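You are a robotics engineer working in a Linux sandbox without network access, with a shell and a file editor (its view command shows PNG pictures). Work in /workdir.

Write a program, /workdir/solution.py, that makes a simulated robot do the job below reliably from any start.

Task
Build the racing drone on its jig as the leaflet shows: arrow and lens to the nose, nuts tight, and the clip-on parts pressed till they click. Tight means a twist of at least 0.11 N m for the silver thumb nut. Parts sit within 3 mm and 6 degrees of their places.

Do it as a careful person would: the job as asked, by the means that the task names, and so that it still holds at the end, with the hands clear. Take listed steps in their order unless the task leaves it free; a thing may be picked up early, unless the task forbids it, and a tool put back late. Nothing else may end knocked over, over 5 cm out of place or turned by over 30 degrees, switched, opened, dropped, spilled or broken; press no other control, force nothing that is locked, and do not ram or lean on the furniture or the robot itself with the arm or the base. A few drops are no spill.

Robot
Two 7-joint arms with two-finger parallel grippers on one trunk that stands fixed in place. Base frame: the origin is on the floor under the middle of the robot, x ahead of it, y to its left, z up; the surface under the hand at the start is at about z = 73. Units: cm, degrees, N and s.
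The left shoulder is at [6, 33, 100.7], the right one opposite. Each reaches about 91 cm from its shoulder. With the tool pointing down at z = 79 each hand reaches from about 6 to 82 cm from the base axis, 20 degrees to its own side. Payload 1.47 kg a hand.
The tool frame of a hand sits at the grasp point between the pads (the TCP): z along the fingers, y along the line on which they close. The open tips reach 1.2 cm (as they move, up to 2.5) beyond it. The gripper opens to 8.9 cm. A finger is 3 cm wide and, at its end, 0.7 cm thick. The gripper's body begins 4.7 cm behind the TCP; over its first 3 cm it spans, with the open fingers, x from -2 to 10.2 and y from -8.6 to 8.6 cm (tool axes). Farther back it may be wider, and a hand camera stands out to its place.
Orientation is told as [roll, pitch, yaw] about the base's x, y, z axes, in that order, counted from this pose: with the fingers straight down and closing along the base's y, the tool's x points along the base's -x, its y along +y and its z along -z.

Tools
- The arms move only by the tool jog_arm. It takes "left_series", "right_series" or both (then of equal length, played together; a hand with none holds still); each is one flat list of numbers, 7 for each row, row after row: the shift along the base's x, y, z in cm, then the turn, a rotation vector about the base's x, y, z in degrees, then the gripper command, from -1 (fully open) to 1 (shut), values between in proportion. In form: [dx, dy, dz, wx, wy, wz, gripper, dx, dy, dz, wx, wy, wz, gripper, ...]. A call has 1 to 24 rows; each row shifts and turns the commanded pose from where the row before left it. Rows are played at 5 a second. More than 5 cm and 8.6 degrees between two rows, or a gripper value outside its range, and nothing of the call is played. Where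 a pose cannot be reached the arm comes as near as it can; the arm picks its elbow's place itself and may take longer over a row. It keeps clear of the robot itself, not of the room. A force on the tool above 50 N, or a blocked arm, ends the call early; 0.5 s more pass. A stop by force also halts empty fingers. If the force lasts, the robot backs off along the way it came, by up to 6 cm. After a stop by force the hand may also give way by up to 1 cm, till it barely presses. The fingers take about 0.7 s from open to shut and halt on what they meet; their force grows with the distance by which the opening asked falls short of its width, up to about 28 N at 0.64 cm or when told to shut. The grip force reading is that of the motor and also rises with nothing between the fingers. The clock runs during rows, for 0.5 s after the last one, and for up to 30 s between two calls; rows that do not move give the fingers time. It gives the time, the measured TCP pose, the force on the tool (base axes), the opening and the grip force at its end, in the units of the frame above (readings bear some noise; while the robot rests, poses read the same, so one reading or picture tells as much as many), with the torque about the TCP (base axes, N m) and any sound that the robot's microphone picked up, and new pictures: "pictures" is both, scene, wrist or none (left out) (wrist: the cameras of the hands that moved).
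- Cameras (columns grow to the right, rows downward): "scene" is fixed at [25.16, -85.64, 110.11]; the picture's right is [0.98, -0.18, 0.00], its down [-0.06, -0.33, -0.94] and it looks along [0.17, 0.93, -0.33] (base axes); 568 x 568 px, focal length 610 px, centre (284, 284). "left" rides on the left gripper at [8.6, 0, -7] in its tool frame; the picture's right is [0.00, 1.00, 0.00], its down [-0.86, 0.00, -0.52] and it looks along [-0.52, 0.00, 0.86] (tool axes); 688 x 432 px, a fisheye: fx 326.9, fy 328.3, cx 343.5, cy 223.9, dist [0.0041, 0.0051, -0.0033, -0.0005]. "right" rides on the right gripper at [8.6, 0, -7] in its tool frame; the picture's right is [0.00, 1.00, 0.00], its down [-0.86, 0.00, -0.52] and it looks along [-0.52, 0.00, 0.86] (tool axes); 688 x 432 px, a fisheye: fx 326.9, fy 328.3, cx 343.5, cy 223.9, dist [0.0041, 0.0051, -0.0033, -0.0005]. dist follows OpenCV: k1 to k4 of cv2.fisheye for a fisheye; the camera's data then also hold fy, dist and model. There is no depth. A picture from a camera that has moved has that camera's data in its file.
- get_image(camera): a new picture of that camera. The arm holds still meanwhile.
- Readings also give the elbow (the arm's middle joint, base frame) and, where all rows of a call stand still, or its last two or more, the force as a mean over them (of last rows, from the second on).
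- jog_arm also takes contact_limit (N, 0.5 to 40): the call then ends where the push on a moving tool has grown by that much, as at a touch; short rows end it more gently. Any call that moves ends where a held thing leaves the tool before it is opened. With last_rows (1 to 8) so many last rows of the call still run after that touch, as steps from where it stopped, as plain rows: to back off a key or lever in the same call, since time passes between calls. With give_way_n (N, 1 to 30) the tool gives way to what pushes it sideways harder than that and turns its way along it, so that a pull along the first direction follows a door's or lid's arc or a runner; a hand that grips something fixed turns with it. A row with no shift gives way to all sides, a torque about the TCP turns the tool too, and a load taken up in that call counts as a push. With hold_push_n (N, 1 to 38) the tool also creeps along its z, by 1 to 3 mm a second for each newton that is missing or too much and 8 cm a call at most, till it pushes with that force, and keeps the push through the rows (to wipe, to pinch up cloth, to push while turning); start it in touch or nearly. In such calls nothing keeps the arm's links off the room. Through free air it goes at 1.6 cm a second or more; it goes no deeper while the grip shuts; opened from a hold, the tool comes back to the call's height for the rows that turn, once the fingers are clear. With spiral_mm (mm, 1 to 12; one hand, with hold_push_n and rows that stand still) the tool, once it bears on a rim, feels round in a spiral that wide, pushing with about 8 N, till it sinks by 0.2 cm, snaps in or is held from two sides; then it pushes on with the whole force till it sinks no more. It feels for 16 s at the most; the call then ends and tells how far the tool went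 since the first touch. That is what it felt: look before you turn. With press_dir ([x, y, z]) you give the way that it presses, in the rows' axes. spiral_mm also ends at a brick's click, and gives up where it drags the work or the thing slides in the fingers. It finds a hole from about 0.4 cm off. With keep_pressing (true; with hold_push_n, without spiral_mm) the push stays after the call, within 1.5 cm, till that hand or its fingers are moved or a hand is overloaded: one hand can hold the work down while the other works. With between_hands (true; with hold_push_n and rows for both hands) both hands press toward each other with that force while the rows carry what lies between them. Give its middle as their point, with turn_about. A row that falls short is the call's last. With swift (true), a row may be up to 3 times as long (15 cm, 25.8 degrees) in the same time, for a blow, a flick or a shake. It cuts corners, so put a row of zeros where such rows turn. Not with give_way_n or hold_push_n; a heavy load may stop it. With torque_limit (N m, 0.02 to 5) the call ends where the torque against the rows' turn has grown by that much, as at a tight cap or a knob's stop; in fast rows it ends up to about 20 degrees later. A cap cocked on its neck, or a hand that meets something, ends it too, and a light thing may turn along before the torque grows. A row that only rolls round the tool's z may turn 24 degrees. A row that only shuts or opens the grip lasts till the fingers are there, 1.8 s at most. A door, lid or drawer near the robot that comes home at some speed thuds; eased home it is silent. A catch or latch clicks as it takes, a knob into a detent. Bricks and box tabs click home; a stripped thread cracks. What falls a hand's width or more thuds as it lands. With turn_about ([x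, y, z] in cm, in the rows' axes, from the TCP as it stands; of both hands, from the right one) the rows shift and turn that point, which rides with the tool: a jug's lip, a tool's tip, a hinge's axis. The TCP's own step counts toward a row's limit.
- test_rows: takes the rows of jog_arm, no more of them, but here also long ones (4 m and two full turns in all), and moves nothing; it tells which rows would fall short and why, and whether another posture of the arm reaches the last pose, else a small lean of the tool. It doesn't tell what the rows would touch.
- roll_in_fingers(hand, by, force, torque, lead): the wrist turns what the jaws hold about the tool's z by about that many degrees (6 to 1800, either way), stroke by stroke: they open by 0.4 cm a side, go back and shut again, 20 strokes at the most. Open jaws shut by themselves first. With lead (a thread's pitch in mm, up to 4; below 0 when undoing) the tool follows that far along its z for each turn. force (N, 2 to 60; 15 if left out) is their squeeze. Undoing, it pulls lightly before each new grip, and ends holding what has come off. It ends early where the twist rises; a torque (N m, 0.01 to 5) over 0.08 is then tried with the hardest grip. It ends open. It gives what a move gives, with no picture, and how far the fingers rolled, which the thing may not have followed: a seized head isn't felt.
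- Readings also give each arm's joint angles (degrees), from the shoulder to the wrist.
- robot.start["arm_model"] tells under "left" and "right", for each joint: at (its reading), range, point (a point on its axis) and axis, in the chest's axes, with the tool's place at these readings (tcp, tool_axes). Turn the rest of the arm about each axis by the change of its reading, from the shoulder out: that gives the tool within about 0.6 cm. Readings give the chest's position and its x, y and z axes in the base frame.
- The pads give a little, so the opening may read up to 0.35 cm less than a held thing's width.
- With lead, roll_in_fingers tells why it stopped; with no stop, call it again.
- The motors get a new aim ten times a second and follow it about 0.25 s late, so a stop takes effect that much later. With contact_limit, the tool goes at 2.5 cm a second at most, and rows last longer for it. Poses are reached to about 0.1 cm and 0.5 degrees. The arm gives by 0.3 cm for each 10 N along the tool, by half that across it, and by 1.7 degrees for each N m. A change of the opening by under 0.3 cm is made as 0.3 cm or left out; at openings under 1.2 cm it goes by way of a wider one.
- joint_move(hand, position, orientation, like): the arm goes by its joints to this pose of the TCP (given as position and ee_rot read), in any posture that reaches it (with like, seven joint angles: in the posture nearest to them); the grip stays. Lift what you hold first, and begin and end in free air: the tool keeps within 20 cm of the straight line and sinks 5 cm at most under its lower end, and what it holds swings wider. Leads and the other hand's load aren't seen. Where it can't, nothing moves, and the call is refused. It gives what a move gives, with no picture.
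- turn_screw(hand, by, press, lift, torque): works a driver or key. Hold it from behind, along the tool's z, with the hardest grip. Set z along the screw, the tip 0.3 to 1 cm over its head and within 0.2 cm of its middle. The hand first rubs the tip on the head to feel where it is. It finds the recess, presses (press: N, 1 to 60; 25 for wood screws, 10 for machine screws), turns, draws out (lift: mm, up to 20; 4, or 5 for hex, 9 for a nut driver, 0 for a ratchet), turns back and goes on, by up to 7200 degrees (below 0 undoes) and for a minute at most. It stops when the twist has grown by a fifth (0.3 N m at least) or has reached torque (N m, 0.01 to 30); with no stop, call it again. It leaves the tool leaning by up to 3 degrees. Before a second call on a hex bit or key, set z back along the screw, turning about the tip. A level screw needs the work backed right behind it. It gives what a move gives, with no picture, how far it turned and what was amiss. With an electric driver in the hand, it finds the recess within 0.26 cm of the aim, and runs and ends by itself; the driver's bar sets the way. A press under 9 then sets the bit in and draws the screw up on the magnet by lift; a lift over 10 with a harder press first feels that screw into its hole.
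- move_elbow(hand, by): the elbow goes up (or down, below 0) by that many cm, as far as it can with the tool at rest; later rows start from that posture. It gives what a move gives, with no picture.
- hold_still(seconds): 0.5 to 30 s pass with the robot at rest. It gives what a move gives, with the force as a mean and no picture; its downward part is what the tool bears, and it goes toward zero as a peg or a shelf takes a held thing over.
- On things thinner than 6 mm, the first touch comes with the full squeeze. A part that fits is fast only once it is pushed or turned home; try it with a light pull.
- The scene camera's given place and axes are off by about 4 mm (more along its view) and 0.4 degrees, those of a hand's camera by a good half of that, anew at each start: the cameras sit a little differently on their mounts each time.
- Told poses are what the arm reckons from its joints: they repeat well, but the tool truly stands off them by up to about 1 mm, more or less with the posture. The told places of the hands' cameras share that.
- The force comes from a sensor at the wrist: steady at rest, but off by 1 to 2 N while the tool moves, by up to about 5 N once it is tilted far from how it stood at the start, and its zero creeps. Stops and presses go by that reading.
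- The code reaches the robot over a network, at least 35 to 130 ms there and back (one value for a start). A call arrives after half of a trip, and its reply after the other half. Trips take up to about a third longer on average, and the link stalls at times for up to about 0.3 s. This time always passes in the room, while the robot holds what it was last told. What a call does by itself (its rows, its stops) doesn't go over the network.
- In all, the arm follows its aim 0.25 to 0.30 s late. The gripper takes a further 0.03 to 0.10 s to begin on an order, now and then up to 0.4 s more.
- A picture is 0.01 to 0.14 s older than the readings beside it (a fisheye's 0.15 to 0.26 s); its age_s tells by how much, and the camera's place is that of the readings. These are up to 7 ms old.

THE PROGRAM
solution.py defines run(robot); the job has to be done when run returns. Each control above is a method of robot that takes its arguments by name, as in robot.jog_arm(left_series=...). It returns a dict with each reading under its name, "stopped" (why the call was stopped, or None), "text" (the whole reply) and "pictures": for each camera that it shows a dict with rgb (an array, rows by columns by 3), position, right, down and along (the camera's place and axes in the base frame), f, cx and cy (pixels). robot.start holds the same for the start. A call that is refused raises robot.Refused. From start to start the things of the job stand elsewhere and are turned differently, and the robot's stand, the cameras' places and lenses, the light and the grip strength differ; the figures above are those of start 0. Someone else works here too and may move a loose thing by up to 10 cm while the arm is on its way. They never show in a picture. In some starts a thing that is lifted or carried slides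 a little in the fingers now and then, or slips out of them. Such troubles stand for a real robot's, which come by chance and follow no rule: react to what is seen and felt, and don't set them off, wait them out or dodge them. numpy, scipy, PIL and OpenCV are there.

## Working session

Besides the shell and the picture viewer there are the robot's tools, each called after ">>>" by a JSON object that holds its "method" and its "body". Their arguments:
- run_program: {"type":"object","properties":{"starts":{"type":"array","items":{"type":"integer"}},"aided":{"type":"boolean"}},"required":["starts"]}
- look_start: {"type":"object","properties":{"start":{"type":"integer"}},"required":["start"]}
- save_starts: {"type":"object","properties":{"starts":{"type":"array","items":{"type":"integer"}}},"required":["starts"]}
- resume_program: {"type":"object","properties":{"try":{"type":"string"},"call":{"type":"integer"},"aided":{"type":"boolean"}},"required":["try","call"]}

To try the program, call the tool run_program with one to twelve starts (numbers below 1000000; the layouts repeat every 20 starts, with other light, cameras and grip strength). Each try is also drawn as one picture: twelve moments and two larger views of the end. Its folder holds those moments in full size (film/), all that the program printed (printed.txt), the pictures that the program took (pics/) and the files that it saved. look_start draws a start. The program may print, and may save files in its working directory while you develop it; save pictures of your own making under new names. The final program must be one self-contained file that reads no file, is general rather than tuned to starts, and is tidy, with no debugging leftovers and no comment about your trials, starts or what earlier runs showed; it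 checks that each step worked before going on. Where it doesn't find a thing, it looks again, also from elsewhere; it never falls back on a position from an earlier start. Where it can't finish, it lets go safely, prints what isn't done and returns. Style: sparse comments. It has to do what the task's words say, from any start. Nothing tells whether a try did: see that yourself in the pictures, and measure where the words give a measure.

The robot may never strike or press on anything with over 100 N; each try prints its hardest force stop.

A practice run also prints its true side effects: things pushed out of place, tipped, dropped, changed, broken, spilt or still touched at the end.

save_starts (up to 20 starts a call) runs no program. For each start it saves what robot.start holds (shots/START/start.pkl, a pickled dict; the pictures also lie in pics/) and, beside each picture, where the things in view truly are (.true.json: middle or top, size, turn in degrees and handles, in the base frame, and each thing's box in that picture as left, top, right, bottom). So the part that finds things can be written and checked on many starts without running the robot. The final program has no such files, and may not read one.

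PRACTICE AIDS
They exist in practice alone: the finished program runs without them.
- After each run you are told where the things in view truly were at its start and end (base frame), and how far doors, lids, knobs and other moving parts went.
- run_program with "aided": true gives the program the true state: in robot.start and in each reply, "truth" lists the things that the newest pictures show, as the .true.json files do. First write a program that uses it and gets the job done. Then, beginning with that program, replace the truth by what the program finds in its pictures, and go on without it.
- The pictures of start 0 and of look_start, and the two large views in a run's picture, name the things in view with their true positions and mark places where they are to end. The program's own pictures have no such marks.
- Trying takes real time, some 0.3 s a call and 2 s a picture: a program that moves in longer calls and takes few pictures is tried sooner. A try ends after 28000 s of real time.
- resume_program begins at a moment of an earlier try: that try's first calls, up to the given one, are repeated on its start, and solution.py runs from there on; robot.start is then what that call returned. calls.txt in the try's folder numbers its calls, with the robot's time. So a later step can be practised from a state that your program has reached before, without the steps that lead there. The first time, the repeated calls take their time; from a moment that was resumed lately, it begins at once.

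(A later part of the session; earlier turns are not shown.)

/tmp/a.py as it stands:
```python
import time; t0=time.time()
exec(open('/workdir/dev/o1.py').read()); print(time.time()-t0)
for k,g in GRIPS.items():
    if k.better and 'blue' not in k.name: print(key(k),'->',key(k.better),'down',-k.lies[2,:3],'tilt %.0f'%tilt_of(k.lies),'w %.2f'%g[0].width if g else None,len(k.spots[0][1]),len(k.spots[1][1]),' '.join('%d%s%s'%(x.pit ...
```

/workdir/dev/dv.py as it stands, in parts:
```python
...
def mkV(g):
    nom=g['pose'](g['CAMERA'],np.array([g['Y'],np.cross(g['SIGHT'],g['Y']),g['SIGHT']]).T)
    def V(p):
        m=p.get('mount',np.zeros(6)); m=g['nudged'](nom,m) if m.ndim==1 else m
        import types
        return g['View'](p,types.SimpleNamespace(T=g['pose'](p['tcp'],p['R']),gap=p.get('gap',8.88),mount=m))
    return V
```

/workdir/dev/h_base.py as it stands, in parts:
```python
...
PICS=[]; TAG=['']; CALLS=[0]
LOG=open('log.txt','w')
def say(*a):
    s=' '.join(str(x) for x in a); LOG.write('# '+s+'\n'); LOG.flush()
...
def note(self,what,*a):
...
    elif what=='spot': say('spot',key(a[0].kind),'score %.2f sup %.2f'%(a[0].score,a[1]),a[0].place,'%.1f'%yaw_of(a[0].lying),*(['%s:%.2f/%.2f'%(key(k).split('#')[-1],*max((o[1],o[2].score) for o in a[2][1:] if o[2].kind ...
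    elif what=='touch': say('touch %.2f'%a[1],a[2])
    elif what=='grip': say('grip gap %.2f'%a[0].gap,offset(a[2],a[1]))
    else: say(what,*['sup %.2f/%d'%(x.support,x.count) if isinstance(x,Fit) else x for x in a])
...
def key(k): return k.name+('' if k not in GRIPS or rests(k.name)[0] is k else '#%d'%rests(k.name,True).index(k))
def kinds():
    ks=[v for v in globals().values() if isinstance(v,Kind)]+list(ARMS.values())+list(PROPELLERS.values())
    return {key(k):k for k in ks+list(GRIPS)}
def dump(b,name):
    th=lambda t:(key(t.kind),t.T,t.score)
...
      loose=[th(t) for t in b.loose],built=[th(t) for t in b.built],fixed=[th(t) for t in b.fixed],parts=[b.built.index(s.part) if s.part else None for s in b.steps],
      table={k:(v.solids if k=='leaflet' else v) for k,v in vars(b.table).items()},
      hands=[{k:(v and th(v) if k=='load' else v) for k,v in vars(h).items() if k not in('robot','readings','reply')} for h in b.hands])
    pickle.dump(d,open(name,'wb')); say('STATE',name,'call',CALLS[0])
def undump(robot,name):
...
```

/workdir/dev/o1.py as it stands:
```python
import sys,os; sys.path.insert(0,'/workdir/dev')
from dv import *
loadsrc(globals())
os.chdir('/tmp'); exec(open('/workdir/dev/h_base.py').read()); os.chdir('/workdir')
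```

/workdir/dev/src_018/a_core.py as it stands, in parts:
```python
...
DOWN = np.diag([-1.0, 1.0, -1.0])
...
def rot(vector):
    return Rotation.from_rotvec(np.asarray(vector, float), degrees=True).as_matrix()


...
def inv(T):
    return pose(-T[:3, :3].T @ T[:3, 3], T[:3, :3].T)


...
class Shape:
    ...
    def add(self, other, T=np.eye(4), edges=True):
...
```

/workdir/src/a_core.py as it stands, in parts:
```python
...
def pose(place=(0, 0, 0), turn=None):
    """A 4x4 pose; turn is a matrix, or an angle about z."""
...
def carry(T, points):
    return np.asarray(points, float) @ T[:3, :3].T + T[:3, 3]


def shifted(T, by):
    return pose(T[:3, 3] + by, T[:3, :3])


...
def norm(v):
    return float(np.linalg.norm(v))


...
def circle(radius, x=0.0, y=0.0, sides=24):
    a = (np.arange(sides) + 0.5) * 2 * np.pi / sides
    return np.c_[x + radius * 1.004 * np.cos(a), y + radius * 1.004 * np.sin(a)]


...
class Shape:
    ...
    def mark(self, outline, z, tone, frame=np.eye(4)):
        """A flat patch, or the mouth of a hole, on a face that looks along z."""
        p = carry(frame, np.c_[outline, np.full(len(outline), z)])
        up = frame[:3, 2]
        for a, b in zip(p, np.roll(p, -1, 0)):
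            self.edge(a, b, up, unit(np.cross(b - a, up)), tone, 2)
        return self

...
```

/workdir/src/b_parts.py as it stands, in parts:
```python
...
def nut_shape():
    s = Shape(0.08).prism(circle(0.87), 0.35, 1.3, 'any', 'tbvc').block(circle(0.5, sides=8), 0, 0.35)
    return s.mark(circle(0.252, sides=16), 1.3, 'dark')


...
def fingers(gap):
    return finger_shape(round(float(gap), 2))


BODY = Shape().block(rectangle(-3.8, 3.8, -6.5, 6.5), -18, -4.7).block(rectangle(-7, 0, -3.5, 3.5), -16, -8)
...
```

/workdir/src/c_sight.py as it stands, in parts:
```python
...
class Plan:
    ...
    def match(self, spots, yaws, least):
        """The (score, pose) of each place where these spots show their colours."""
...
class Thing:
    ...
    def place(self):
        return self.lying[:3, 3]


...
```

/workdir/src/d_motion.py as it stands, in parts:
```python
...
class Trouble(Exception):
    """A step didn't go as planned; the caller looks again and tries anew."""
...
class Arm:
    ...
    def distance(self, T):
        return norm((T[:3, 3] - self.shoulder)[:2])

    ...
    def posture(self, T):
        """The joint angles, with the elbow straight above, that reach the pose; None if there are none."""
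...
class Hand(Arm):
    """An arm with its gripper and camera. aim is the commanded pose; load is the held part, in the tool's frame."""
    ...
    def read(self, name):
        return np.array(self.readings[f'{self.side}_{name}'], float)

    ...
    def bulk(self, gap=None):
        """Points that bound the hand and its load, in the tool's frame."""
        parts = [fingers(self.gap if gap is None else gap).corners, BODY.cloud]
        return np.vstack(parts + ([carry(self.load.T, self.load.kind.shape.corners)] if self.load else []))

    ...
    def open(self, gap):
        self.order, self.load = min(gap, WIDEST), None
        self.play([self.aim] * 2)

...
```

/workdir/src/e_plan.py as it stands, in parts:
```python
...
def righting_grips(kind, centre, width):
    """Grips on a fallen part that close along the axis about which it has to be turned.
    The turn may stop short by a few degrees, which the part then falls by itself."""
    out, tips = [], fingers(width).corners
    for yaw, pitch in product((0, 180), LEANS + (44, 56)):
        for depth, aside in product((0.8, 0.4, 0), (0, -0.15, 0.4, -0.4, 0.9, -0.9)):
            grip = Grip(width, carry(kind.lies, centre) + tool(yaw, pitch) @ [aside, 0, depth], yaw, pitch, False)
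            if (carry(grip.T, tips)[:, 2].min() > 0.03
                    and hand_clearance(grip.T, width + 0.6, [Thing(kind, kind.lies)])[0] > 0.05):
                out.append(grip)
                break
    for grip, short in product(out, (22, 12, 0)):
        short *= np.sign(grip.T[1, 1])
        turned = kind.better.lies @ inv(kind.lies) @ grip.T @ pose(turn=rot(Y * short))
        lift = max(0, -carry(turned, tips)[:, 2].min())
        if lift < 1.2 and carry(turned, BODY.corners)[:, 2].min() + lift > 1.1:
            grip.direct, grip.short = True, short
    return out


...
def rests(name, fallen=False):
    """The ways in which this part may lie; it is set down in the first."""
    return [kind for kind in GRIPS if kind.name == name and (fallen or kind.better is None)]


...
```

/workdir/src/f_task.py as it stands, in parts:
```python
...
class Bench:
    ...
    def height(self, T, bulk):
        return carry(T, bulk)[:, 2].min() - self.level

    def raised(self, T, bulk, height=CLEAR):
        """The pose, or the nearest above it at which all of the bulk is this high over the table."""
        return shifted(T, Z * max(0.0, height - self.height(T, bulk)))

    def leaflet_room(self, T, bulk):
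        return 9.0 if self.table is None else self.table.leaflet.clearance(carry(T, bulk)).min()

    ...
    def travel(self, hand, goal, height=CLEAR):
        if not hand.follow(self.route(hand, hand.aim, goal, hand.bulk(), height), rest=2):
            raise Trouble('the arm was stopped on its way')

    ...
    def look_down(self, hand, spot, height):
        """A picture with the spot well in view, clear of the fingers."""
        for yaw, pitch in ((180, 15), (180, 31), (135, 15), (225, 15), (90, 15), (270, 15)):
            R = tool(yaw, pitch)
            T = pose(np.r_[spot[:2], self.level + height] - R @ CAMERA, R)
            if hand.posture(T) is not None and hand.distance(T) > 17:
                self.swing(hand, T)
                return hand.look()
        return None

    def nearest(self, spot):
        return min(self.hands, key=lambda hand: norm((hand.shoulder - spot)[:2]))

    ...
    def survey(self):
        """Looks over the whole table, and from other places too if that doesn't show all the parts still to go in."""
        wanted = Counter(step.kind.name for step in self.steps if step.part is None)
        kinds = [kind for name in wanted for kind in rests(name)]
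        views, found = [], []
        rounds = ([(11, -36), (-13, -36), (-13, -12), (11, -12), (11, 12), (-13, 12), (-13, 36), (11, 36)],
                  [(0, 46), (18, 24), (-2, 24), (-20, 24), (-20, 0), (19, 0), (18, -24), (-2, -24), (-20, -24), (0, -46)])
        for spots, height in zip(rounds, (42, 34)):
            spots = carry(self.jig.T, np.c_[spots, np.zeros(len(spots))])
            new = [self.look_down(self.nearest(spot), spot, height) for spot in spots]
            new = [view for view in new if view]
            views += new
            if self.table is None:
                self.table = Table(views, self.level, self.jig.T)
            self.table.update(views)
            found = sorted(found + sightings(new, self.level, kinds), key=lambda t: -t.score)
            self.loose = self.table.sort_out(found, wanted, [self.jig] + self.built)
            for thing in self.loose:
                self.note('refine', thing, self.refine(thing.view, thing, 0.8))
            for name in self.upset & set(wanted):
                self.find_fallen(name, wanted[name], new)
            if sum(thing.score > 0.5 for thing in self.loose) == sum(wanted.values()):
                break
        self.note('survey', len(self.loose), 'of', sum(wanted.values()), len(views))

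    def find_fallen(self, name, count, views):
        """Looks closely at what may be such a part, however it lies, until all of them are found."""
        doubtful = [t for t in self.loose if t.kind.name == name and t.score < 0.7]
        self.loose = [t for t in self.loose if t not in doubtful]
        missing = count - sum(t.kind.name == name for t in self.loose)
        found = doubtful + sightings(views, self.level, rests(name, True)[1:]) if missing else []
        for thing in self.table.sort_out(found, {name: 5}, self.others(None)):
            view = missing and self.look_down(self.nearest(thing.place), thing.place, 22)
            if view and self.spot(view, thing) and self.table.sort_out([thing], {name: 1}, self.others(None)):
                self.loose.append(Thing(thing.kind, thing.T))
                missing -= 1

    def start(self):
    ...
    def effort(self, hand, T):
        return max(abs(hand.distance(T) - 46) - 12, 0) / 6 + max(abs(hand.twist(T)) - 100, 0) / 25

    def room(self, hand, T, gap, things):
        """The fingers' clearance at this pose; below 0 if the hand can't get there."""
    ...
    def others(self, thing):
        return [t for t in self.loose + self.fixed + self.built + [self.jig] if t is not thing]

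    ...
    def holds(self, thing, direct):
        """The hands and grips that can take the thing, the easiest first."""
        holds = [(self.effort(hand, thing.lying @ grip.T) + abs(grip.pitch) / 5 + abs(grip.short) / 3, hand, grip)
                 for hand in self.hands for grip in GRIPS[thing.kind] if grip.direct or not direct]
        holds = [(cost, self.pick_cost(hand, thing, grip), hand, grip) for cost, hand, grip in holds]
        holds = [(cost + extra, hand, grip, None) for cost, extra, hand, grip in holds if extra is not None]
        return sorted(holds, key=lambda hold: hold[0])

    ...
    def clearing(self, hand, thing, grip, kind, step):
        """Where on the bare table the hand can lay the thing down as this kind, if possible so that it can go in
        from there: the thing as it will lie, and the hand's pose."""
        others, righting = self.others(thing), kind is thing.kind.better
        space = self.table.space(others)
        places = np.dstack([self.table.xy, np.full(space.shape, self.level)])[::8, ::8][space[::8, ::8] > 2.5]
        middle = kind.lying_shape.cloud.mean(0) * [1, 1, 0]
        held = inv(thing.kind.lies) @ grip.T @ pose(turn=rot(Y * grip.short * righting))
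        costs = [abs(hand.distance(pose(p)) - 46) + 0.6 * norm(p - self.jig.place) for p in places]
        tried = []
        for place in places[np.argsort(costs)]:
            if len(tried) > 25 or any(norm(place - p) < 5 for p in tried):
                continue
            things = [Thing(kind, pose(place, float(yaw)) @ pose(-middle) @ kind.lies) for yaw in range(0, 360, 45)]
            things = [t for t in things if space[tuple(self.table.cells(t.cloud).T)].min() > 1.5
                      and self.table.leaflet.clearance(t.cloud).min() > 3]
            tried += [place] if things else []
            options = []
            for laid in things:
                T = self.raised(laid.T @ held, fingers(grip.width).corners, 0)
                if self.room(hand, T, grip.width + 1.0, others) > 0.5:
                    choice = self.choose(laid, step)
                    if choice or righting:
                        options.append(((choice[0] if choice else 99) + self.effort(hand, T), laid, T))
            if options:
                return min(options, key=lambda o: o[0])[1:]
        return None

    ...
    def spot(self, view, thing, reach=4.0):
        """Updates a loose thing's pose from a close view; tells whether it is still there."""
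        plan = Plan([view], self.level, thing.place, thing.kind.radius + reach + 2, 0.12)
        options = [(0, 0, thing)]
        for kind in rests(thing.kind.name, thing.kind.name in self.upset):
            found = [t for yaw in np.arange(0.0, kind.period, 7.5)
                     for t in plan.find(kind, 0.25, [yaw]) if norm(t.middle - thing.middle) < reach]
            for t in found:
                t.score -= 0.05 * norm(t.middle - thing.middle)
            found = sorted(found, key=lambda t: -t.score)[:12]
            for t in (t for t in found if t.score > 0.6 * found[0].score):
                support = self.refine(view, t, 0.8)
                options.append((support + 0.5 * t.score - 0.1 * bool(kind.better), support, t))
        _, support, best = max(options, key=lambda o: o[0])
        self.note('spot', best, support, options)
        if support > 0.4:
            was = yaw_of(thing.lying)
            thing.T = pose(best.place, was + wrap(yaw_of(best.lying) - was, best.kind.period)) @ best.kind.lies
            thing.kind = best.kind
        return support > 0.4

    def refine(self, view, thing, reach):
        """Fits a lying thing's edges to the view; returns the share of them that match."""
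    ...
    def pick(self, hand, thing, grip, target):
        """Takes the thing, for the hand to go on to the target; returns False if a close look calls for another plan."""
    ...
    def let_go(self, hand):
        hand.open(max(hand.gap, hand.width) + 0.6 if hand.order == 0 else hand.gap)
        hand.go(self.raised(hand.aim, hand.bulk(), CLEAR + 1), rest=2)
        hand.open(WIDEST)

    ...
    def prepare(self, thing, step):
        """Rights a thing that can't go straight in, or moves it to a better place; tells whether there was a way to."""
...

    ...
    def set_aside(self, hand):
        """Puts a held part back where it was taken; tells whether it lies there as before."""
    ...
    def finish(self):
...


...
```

```bash
cd /workdir && python - <<'EOF'
def sub(f,a,b,n=1):
    s=open(f).read(); assert s.count(a)>=1,(f,a); assert n==0 or s.count(a)==n,(f,a,s.count(a)); open(f,'w').write(s.replace(a,b))
f='src/e_plan.py'
sub(f,'''        lift = max(0, -carry(turned, tips)[:, 2].min())
        if lift < 1.2 and carry(turned, BODY.corners)[:, 2].min() + lift > 1.1:
''','''        part, tip, body = (carry(turned, points)[:, 2].min()
                           for points in (carry(inv(grip.T), kind.lying_shape.corners), tips, BODY.corners))
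        if part < tip + 1.2 and body > min(part, tip) + 1.1:
''')
f='src/f_task.py'
sub(f,'''        costs = [abs(hand.distance(pose(p))''','''        bulk = np.vstack([fingers(grip.width).corners, carry(inv(grip.T), thing.kind.lying_shape.corners)])
        costs = [abs(hand.distance(pose(p))''')
sub(f,'''                T = self.raised(laid.T @ held, fingers(grip.width).corners, 0)
''','''                T = shifted(laid.T @ held, -Z * self.height(laid.T @ held, bulk))
''')
sub(f,"self.find_fallen(name, wanted[name], new)","self.find_fallen(name, wanted[name], views)")
sub(f,"thing.place, 22)","thing.place, 25)")
sub(f,"            if hand.posture(T) is not None and hand.distance(T) > 17:","            if hand.posture(T) is not None and hand.distance(T) > 17 and self.leaflet_room(T, hand.bulk()) > 1:")
EOF
python /tmp/a.py | cut -c1-200
cat > dev/h_t1.py <<'EOF'
def look(self,_l=Hand.look):
    g=self.robot.get_image; box=[]
    class R:
        Refused=self.robot.Refused
        def get_image(s,**k): r=g(**k); box.append(r); return r
    keep=self.robot; self.robot=R()
    try: v=_l(self)
    finally: self.robot=keep
    tr=box[0].get('truth') or []
    tr=tr.get('things',[]) if isinstance(tr,dict) else tr
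    PICS[-1]['truth']=tr
    for x in tr:
        if WATCH[0] and WATCH[0] in str(x.get('name')) and (x.get('tilt',0)>5): LOG.write('  truth %s %s yaw %s tilt %s\n'%(x['name'],x.get('centre'),x.get('yaw'),x.get('tilt')))
    return v
WATCH=[None]; Hand.look=look
def upset(b,name,axis,angle,h):
    step=next(s for s in b.steps if s.kind.name==name); WATCH[0]=name.split()[-1]; b.tried=[]
    thing=min((t for t in b.loose if t.kind.name==name and not t.kind.better),key=lambda t:norm(t.place-[45,0,73]))
    for _ in range(2):
        _,hand,grip,_=b.holds(thing,True)[0]; place=b.clearing(hand,thing,grip,thing.kind,step)
        if b.pick(hand,thing,grip,place[1]): break
    T=place[1]; tip=pose((0,0,2.3)); opts=[]
    for yaw in range(0,360,30):
        T2=pose(T[:3,3],rot(Z*yaw)@T[:3,:3])@tip@pose(turn=rot(axis*angle))@inv(tip); T2=shifted(T2,Z*(h-b.height(T2,hand.bulk())))
        if b.room(hand,T2,grip.width+2,b.others(None))>.5: opts.append((b.effort(hand,T2),yaw,T2))
    T2=min(opts,key=lambda o:o[:2])[2]; say('UPSET',name,axis,angle,h,T2[:3,3])
    b.travel(hand,T2); hand.open(hand.width+2); b.let_go(hand); where=carry(T2,[0,0,2]); b.upset.add(name); b.survey()
    for _ in range(6):
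        t=min((t for t in b.loose if t.kind.name==name),key=lambda t:norm(t.middle-where)-50*bool(t.kind.better))
        try:
            ok=b.spot(b.look_down(b.nearest(t.place),t.place,23),t); say('NOW',key(t.kind),ok)
            if not ok: raise Trouble('lost')
            if not t.kind.better: return
            n=len(b.loose)
            if not b.prepare(t,step): say('NO WAY'); return
            where=b.loose[-1].middle
        except Trouble as e:
            say('TROUBLE',e)
            if not b.set_aside(b.active): b.survey()
def run(robot):
    b=Bench(robot); rng=np.random.default_rng(int(abs(robot.start['left_position'][0]*1000)))
    try:
        b.start(); dump(b,'s0.pkl')
        plans=[('red arm',X,rng.choice([-1,1])*rng.uniform(50,62),1.5),('nut',Y,rng.uniform(35,56),rng.uniform(.5,5)),('camera pod',Y,56,1.0),('nut',X,rng.uniform(35,56),rng.uniform(2,8)),('blue arm',X,rng.choice([-1,1])*rng.uniform(20,62),5),('deck',Y,56,1.)]
        for p in plans:
            try: upset(b,*p)
            except Exception:
                say('CRASH',traceback.format_exc()); b.set_aside(b.active); b.survey()
        b.finish()
    finally: pickle.dump(PICS,open('pics.pkl','wb'))
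EOF
python dev/build.py h_base.py h_t1.py
```

```text
1.937258243560791
red arm#1 -> red arm down [-0.08  0.99  0.07] tilt 94 w 2.70 36 30 0a 10a -10a 20a 32a*22 44a*12 56a*12 0b 10b -10b -20b*-22 -32b*-12
red arm#2 -> red arm down [-0.08 -0.99  0.07] tilt 94 w 2.70 36 30 0a 10a -10a 20a 32a*22 44a*12 56a*12 0b 10b -10b -20b*-22 -32b*-12
nut#1 -> nut down [ 0.66 -0.   -0.75] tilt 41 w 1.77 37 12 0a*12 10a*0 -10a*22 20a*0 -20a 32a*0 -32a 44a*0 56a*0 0b*0 10b*0 -10b*0 20b*-12 -20b*0 32b*-22 -32b*0 44b 56b
nut#2 -> nut down [1. 0. 0.] tilt 90 w 1.77 28 12 0a 10a -10a 20a -20a 32a -32a 44a*12 56a*0 0b 10b -10b 20b -20b*-22 32b -32b*-12 44b 56b
nut#3 -> nut#2 down [-0. -0.  1.] tilt 180 w 1.77 36 12 0a 10a -10a 20a -20a 32a -32a 0b 10b -10b 20b -20b*-22 32b -32b*-12
camera pod#1 -> camera pod down [-0.  1. -0.] tilt 90 w 2.95 30 14 0a 10a -10a 20a -20a 32a -32a 44a*12 56a*0 0b 10b -10b 20b -20b*-22 32b -32b*-12 44b 56b
camera pod#2 -> camera pod down [ 0. -1.  0.] tilt 90 w 2.95 30 14 0a 10a -10a 20a -20a 32a -32a 44a*12 56a*0 0b 10b -10b 20b -20b*-22 32b -32b*-12 44b 56b
camera pod#3 -> camera pod down [-1.  0. -0.] tilt 90 w 2.60 34 7 0a 10a -10a 20a -20a 32a -32a 44a*12 56a*0 0b 10b -10b 20b -20b*-22 32b -32b*-12 44b 56b
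camera pod#4 -> camera pod#3 down [-0.  0.  1.] tilt 180 w 2.60 32 10 0a 10a -10a 20a -20a 32a -32a 44a*12 56a*0 0b 10b -10b 20b -20b*-22 32b -32b*-12 44b 56b
deck#1 -> deck down [-0.    1.   -0.07] tilt 86 w 8.30 35 23 0a 10a -10a 20a -20a 32a*22 -32a 44a*12 56a*0 0b*-22 10b -10b*-22 20b -20b*-12 32b -32b*0 44b 56b
deck#2 -> deck down [ 0.94  0.   -0.34] tilt 70 w 5.49 39 24 10a*22 20a*12 32a*0 44a*0 56a*0 -10b*0 -20b*0 -32b*0
battery#1 -> battery down [1. 0. 0.] tilt 90 w 2.90 16 17 0a 10a -10a 20a -20a 32a*22 -32a 44a*12 56a*0 0b 10b -10b*-22 20b -20b*-12 32b -32b*-12 44b 56b
1943 lines
```

```bash
cd /workdir && cat > /tmp/b.py <<'EOF'
exec(open('/workdir/dev/o1.py').read())
K=kinds(); V=mkV(globals())
b=undump(None,'runs/019_start9/s0.pkl')
for name,ks in (('red arm',(1,)),('nut',(1,2,3)),('camera pod',(3,4)),('deck',(1,))):
  step=next(s for s in b.steps if s.kind.name==name)
  th=[t for t in b.loose if t.kind.name==name][0]; p=th.middle*[1,1,0]+[0,0,b.level]
  for k in ks:
    out=[]; t0=time.time()
    for yaw in range(0,360,60):
        kind=rests(name,True)[k]; th.kind=kind; th.T=pose(p,float(yaw))@kind.lies; r='-'
        for tgt in (kind.better,kind):
            for _,hand,grip,_ in b.holds(th,tgt is kind.better)[:4]:
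                if b.clearing(hand,th,grip,tgt,step): r=('R' if tgt is kind.better else 'F')+str(grip.pitch); break
            if r!='-': break
        out.append(r)
    print(key(kind),p[:2],out,round(time.time()-t0,1))
P=pickle.load(open('runs/019_start9/pics.pkl','rb')); b.upset={'red arm','nut','camera pod','deck'}
import re
L=open('runs/019_start9/log.txt').read().split('\n')
for i,l in enumerate(L):
    m=re.match(r'# spot (.*) score (\S+) sup (\S+) \[(.*)\] (\S+)',l)
    if m and m.group(1) in b.upset:
        t=Thing(K[m.group(1)],pose(np.array(m.group(4).split(),float),float(m.group(5)))); t0=time.time(); b.spot(V(P[int(L[i-1].split()[-1])]),t); print(round(time.time()-t0,1),open('/tmp/log.txt').read().split('\n')[-2])
EOF
python /tmp/b.py
```

```text
red arm#1 [49.18  7.4 ] ['F0', 'R-20', 'R-32', 'R-32', 'R-32', 'R-32'] 1.5
nut#1 [79.81  1.39] ['R32', '-', 'R32', 'R32', '-', 'R32'] 2.6
nut#2 [79.81  1.39] ['F32', '-', 'R44', 'R-32', '-', 'F32'] 2.5
nut#3 [79.81  1.39] ['F32', '-', 'F32', 'R-32', '-', 'F32'] 1.8
camera pod#3 [54.75 21.81] ['R-32', 'R-32', 'R56', 'R56', 'R-32', 'F0'] 1.7
camera pod#4 [54.75 21.81] ['R-32', 'R-32', 'R56', 'R56', 'R-32', 'F0'] 2.5
deck#1 [ 71.39 -10.48] ['R0', 'R0', 'R-32', 'R-32', 'R-32', 'R0'] 1.0
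1.9 # spot red arm score 1.02 sup 0.76 [46.06  3.08 73.04] 54.5 red arm:0.76/1.02 1:0.37/0.51 2:0.30/0.55
1.8 # spot red arm score 1.01 sup 0.80 [51.07 29.41 73.04] 69.4 red arm:0.80/1.01 1:0.34/0.56 2:0.37/0.51
1.8 # spot red arm score 1.02 sup 0.72 [50.6  29.17 73.04] 67.2 red arm:0.73/0.68 1:0.31/0.53 2:0.35/0.54
2.5 # spot camera pod score 0.79 sup 0.90 [54.71 22.27 73.04] -81.9 camera pod:0.90/0.74 1:0.45/1.01 2:0.47/1.01 3:0.53/1.01 4:0.82/1.00
2.5 # spot deck score 1.01 sup 0.71 [ 71.37 -10.5   73.03] 1.8 deck:0.72/0.86 1:0.13/0.40 2:0.13/0.56
2.5 # spot deck score 1.02 sup 0.67 [46.09 -7.97 73.03] 89.7 deck:0.67/1.02 1:0.17/0.40 2:0.15/0.52
1.3 # spot nut score 1.01 sup 0.96 [63.3  -7.53 73.04] 0.4 nut:0.96/1.01 1:0.49/1.01 2:0.65/1.01 3:0.98/1.00
1.3 # spot nut score 1.01 sup 0.90 [79.81  1.35 73.04] -0.2 nut:0.90/1.01 1:0.53/1.01 2:0.56/1.01 3:1.00/1.01
1.4 # spot nut score 1.01 sup 0.93 [49.12 14.41 73.04] -1.1 nut:0.93/1.01 1:0.48/1.01 2:0.58/1.01 3:0.94/1.00
1.3 # spot nut score 1.01 sup 0.81 [ 59.43 -15.85  73.04] -0.2 nut:0.81/1.01 1:0.46/1.01 2:0.53/1.01 3:0.86/1.00
1.3 # spot nut score 1.01 sup 0.85 [46.09 -8.05 73.04] -1.2 nut:0.85/1.01 1:0.52/1.01 2:0.56/1.01 3:0.89/1.00
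1.3 # spot nut score 1.01 sup 0.88 [45.97 -7.92 73.04] -0.7 nut:0.88/1.01 1:0.48/1.01 2:0.66/1.01 3:0.90/1.00
1.3 # spot nut score 1.01 sup 0.87 [ 61.71 -22.61  73.04] -0.1 nut:0.87/1.01 1:0.48/1.01 2:0.54/1.01 3:0.91/1.00
```

```bash
cd /workdir && python - <<'EOF'
def sub(f,a,b,n=1):
    s=open(f).read(); assert s.count(a)>=1,(f,a); assert n==0 or s.count(a)==n,(f,a,s.count(a)); open(f,'w').write(s.replace(a,b))
f='src/f_task.py'
sub(f,'''            for t in (t for t in found if t.score > 0.6 * found[0].score):
                support = self.refine(view, t, 0.8)
                options.append((support + 0.5 * t.score - 0.1 * bool(kind.better), support, t))
        _, support, best = max(options, key=lambda o: o[0])
''','''            fits = [(self.refine(view, t, 0.8), t) for t in found if t.score > 0.6 * found[0].score]
            options += sorted(fits, key=lambda fit: fit[0] + 0.5 * fit[1].score)[-1:]
        support, best = max(options, key=lambda fit: fit[0] - 0.08 * bool(fit[1].kind.better))
''')
sub(f,"options = [(0, 0, thing)]","options = [(0, thing)]")
sub('src/b_parts.py',"    return s.mark(circle(0.252, sides=16), 1.3, 'dark')","    return s.mark(circle(0.252, sides=16), 1.3, 'dark').mark(circle(0.252, sides=16), 0, 'dark', pose(turn=DOWN))")
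s=open('dev/h_base.py').read(); i=s.index("*(['%s:%.2f/%.2f'"); j=s.index(" if a[0].kind.name in self.upset")
s=s[:i]+"*(['%s:%.2f/%.2f'%(key(o[1].kind).split('#')[-1],o[0],o[1].score) for o in a[2][1:]]"+s[j:]; open('dev/h_base.py','w').write(s)
EOF
python /tmp/b.py | tail -10 | cut -c1-160;  python dev/build.py h_base.py h_t1.py
```

```text
2.4 # spot camera pod score 0.79 sup 0.90 [54.71 22.27 73.04] -81.9 camera pod:0.90/0.79 1:0.45/1.01 2:0.47/1.01 3:0.53/1.01 4:0.82/1.00
2.3 # spot deck score 1.01 sup 0.71 [ 71.37 -10.5   73.03] 1.8 deck:0.71/1.01 1:0.13/0.40 2:0.13/0.56
2.3 # spot deck score 1.02 sup 0.67 [46.09 -7.97 73.03] 89.7 deck:0.67/1.02 1:0.17/0.40 2:0.15/0.52
1.1 # spot nut score 1.01 sup 0.96 [63.3  -7.53 73.04] 0.4 nut:0.96/1.01 1:0.49/1.01 2:0.58/1.01 3:0.88/1.00
1.2 # spot nut score 1.01 sup 0.90 [79.81  1.35 73.04] -0.2 nut:0.90/1.01 1:0.53/1.01 2:0.56/1.01 3:0.93/1.01
1.3 # spot nut score 1.01 sup 0.93 [49.12 14.41 73.04] -1.1 nut:0.93/1.01 1:0.48/1.01 2:0.54/1.01 3:0.84/1.00
1.2 # spot nut score 1.01 sup 0.81 [ 59.43 -15.85  73.04] -0.2 nut:0.81/1.01 1:0.46/1.01 2:0.53/1.01 3:0.80/1.00
1.3 # spot nut score 1.01 sup 0.85 [46.09 -8.05 73.04] -1.2 nut:0.85/1.01 1:0.52/1.01 2:0.50/1.01 3:0.80/1.00
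1.3 # spot nut score 1.01 sup 0.88 [45.97 -7.92 73.04] -0.7 nut:0.88/1.01 1:0.48/1.01 2:0.59/1.01 3:0.80/1.00
1.3 # spot nut score 1.01 sup 0.87 [ 61.71 -22.61  73.04] -0.1 nut:0.87/1.01 1:0.48/1.01 2:0.49/1.01 3:0.83/1.00
1942 lines
```

```bash
cd /workdir && ls && wc -l src/*.py && cat dev/h_t1.py && cat dev/h_base.py && cat dev/h_e2.py
```

```text
__pycache__
dev
pics
runs
shots
solution.py
src
start0
view
  412 src/a_core.py
  246 src/b_parts.py
  228 src/c_sight.py
  212 src/d_motion.py
  125 src/e_plan.py
  610 src/f_task.py
 1833 total
def look(self,_l=Hand.look):
    g=self.robot.get_image; box=[]
    class R:
        Refused=self.robot.Refused
        def get_image(s,**k): r=g(**k); box.append(r); return r
    keep=self.robot; self.robot=R()
    try: v=_l(self)
    finally: self.robot=keep
    tr=box[0].get('truth') or []
    tr=tr.get('things',[]) if isinstance(tr,dict) else tr
    PICS[-1]['truth']=tr
    for x in tr:
        if WATCH[0] and WATCH[0] in str(x.get('name')) and (x.get('tilt',0)>5): LOG.write('  truth %s %s yaw %s tilt %s\n'%(x['name'],x.get('centre'),x.get('yaw'),x.get('tilt')))
    return v
WATCH=[None]; Hand.look=look
def upset(b,name,axis,angle,h):
    step=next(s for s in b.steps if s.kind.name==name); WATCH[0]=name.split()[-1]; b.tried=[]
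    thing=min((t for t in b.loose if t.kind.name==name and not t.kind.better),key=lambda t:norm(t.place-[45,0,73]))
    for _ in range(2):
        _,hand,grip,_=b.holds(thing,True)[0]; place=b.clearing(hand,thing,grip,thing.kind,step)
        if b.pick(hand,thing,grip,place[1]): break
    T=place[1]; tip=pose((0,0,2.3)); opts=[]
    for yaw in range(0,360,30):
        T2=pose(T[:3,3],rot(Z*yaw)@T[:3,:3])@tip@pose(turn=rot(axis*angle))@inv(tip); T2=shifted(T2,Z*(h-b.height(T2,hand.bulk())))
        if b.room(hand,T2,grip.width+2,b.others(None))>.5: opts.append((b.effort(hand,T2),yaw,T2))
    T2=min(opts,key=lambda o:o[:2])[2]; say('UPSET',name,axis,angle,h,T2[:3,3])
    b.travel(hand,T2); hand.open(hand.width+2); b.let_go(hand); where=carry(T2,[0,0,2]); b.upset.add(name); b.survey()
    for _ in range(6):
        t=min((t for t in b.loose if t.kind.name==name),key=lambda t:norm(t.middle-where)-50*bool(t.kind.better))
        try:
            ok=b.spot(b.look_down(b.nearest(t.place),t.place,23),t); say('NOW',key(t.kind),ok)
            if not ok: raise Trouble('lost')
            if not t.kind.better: return
            n=len(b.loose)
            if not b.prepare(t,step): say('NO WAY'); return
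            where=b.loose[-1].middle
        except Trouble as e:
            say('TROUBLE',e)
            if not b.set_aside(b.active): b.survey()
def run(robot):
    b=Bench(robot); rng=np.random.default_rng(int(abs(robot.start['left_position'][0]*1000)))
    try:
        b.start(); dump(b,'s0.pkl')
        plans=[('red arm',X,rng.choice([-1,1])*rng.uniform(50,62),1.5),('nut',Y,rng.uniform(35,56),rng.uniform(.5,5)),('camera pod',Y,56,1.0),('nut',X,rng.uniform(35,56),rng.uniform(2,8)),('blue arm',X,rng.choice([-1,1])*rng.uniform(20,62),5),('deck',Y,56,1.)]
        for p in plans:
            try: upset(b,*p)
            except Exception:
                say('CRASH',traceback.format_exc()); b.set_aside(b.active); b.survey()
        b.finish()
    finally: pickle.dump(PICS,open('pics.pkl','wb'))
import pickle, time, io, sys, traceback
np.set_printoptions(precision=2,suppress=True,linewidth=190)
PICS=[]; TAG=['']; CALLS=[0]
LOG=open('log.txt','w')
def say(*a):
    s=' '.join(str(x) for x in a); LOG.write('# '+s+'\n'); LOG.flush()
def look(self):
    p=self.robot.get_image(camera=self.side)['pictures'][self.side]; CALLS[0]+=1
    p=dict(p,tcp=self.T[:3,3],R=self.T[:3,:3],gap=self.gap,hand=self.side,tag=TAG[0],mount=self.mount.copy(),q=self.read('joint angles'),call=CALLS[0],load=self.load and (self.load.kind.name,self.load.T.copy())); PICS.append(p)
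    v=View(p,self); v.index=len(PICS)-1; LOG.write('%d pic %d\n'%(CALLS[0],v.index))
    return v
Hand.look=look; Hand.force=property(lambda s:s.read("force"))
_call=Hand.call
def call(self,name,**k):
    try: r=_call(self,name,**k); CALLS[0]+=1
    except Trouble as e:
        say('REFUSED',name,str(e)[:300]); raise
    LOG.write('%d %s %s %s -> %s %s F%s M%s gap %.2f %s\n'%(CALLS[0],self.side,name,{a:(b if 'series' not in a else len(b)//7) for a,b in k.items() if a not in('like','orientation','position','hand')},self.T[:3,3],self.read('ee_rot'),self.force,self.read('moment'),self.gap,(r.get('stopped') or '')[:200].replace('; the commanded pose now lies on the row\'s line, as far along as the tool got','').replace('the force on the tool changed by as much as was asked','TOUCH')))
    t=[l for l in r['text'].split('\n') if l and not l.startswith(('left_','right_','chest','clock','stopped in')) and 'joints allow' not in l]
    if name=='roll_in_fingers' or 'heard' in r['text']: t.append(str({k:v for k,v in r.items() if not k.startswith(('left','right','chest','text','pic'))}))
    if t: LOG.write('    '+' | '.join(t)[:600]+'\n')
    LOG.flush()
    return r
Hand.call=call
def note(self,what,*a):
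    if what=='refine': LOG.write('  refine %s %.2f sup %.2f %s %.1f\n'%(key(a[0].kind),a[0].score,a[1],a[0].place,yaw_of(a[0].lying)))
    elif what=='spot': say('spot',key(a[0].kind),'score %.2f sup %.2f'%(a[0].score,a[1]),a[0].place,'%.1f'%yaw_of(a[0].lying),*(['%s:%.2f/%.2f'%(key(o[1].kind).split('#')[-1],o[0],o[1].score) for o in a[2][1:]] if a[0].kind.name in self.upset else []))
    elif what=='touch': say('touch %.2f'%a[1],a[2])
    elif what=='grip': say('grip gap %.2f'%a[0].gap,offset(a[2],a[1]))
    else: say(what,*['sup %.2f/%d'%(x.support,x.count) if isinstance(x,Fit) else x for x in a])
Bench.note=note
def key(k): return k.name+('' if k not in GRIPS or rests(k.name)[0] is k else '#%d'%rests(k.name,True).index(k))
def kinds():
    ks=[v for v in globals().values() if isinstance(v,Kind)]+list(ARMS.values())+list(PROPELLERS.values())
    return {key(k):k for k in ks+list(GRIPS)}
def dump(b,name):
    th=lambda t:(key(t.kind),t.T,t.score)
    d=dict(upset=b.upset,calls=CALLS[0],readings={k:v for k,v in b.readings.items() if k!='pictures'},level=b.level,jig=b.jig.T,active=b.active and b.active.side,
      loose=[th(t) for t in b.loose],built=[th(t) for t in b.built],fixed=[th(t) for t in b.fixed],parts=[b.built.index(s.part) if s.part else None for s in b.steps],
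      table={k:(v.solids if k=='leaflet' else v) for k,v in vars(b.table).items()},
      hands=[{k:(v and th(v) if k=='load' else v) for k,v in vars(h).items() if k not in('robot','readings','reply')} for h in b.hands])
    pickle.dump(d,open(name,'wb')); say('STATE',name,'call',CALLS[0])
def undump(robot,name):
    d=pickle.load(open(name,'rb')); K=kinds(); th=lambda t:Thing(K[t[0]],t[1],t[2])
    b=Bench.__new__(Bench); b.readings=d['readings']; b.level=d['level']; b.jig=Thing(JIG,d['jig']); b.hands=[]; CALLS[0]=d['calls']
    if robot: b.readings.update({k:v for k,v in robot.start.items() if k!='pictures'})
    for hd in d['hands']:
        h=Hand.__new__(Hand); vars(h).update(hd); h.robot=robot; h.readings=b.readings; h.load=hd['load'] and th(hd['load']); b.hands.append(h)
    b.active=next((h for h in b.hands if h.side==d['active']),None)
    b.loose,b.built,b.fixed=[[th(t) for t in d[k]] for k in('loose','built','fixed')]
    b.steps=leaflet_steps(); b.tried=[]; b.upset=d.get('upset',set())
    for s,i in zip(b.steps,d['parts']): s.part=None if i is None else b.built[i]
    b.table=Table.__new__(Table); vars(b.table).update(d['table']); L=Shape(); L.solids=d['table']['leaflet']; b.table.leaflet=L
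    return b
RESUME=None; UPTO=19
_B=Bench; _start=Bench.start; _complete=Bench.complete; _run=run
def start(self):
    if not RESUME: _start(self); dump(self,'s0.pkl')
def complete(self,step):
    i=self.steps.index(step)
    if step.part or i>=UPTO: return
    _complete(self,step); dump(self,'s%d.pkl'%(i+1))
Bench.start=start; Bench.complete=complete
def run(robot):
    global Bench
    t0=time.time()
    if RESUME: Bench=lambda robot:undump(robot,RESUME)
    try: _run(robot)
    except Exception: print(traceback.format_exc()[-500:]); say('CRASH',traceback.format_exc())
    finally:
        import resource; say('RSS',resource.getrusage(resource.RUSAGE_SELF).ru_maxrss//1024,'cpu %.0f'%time.process_time()); pickle.dump(PICS,open('pics.pkl','wb'))
```

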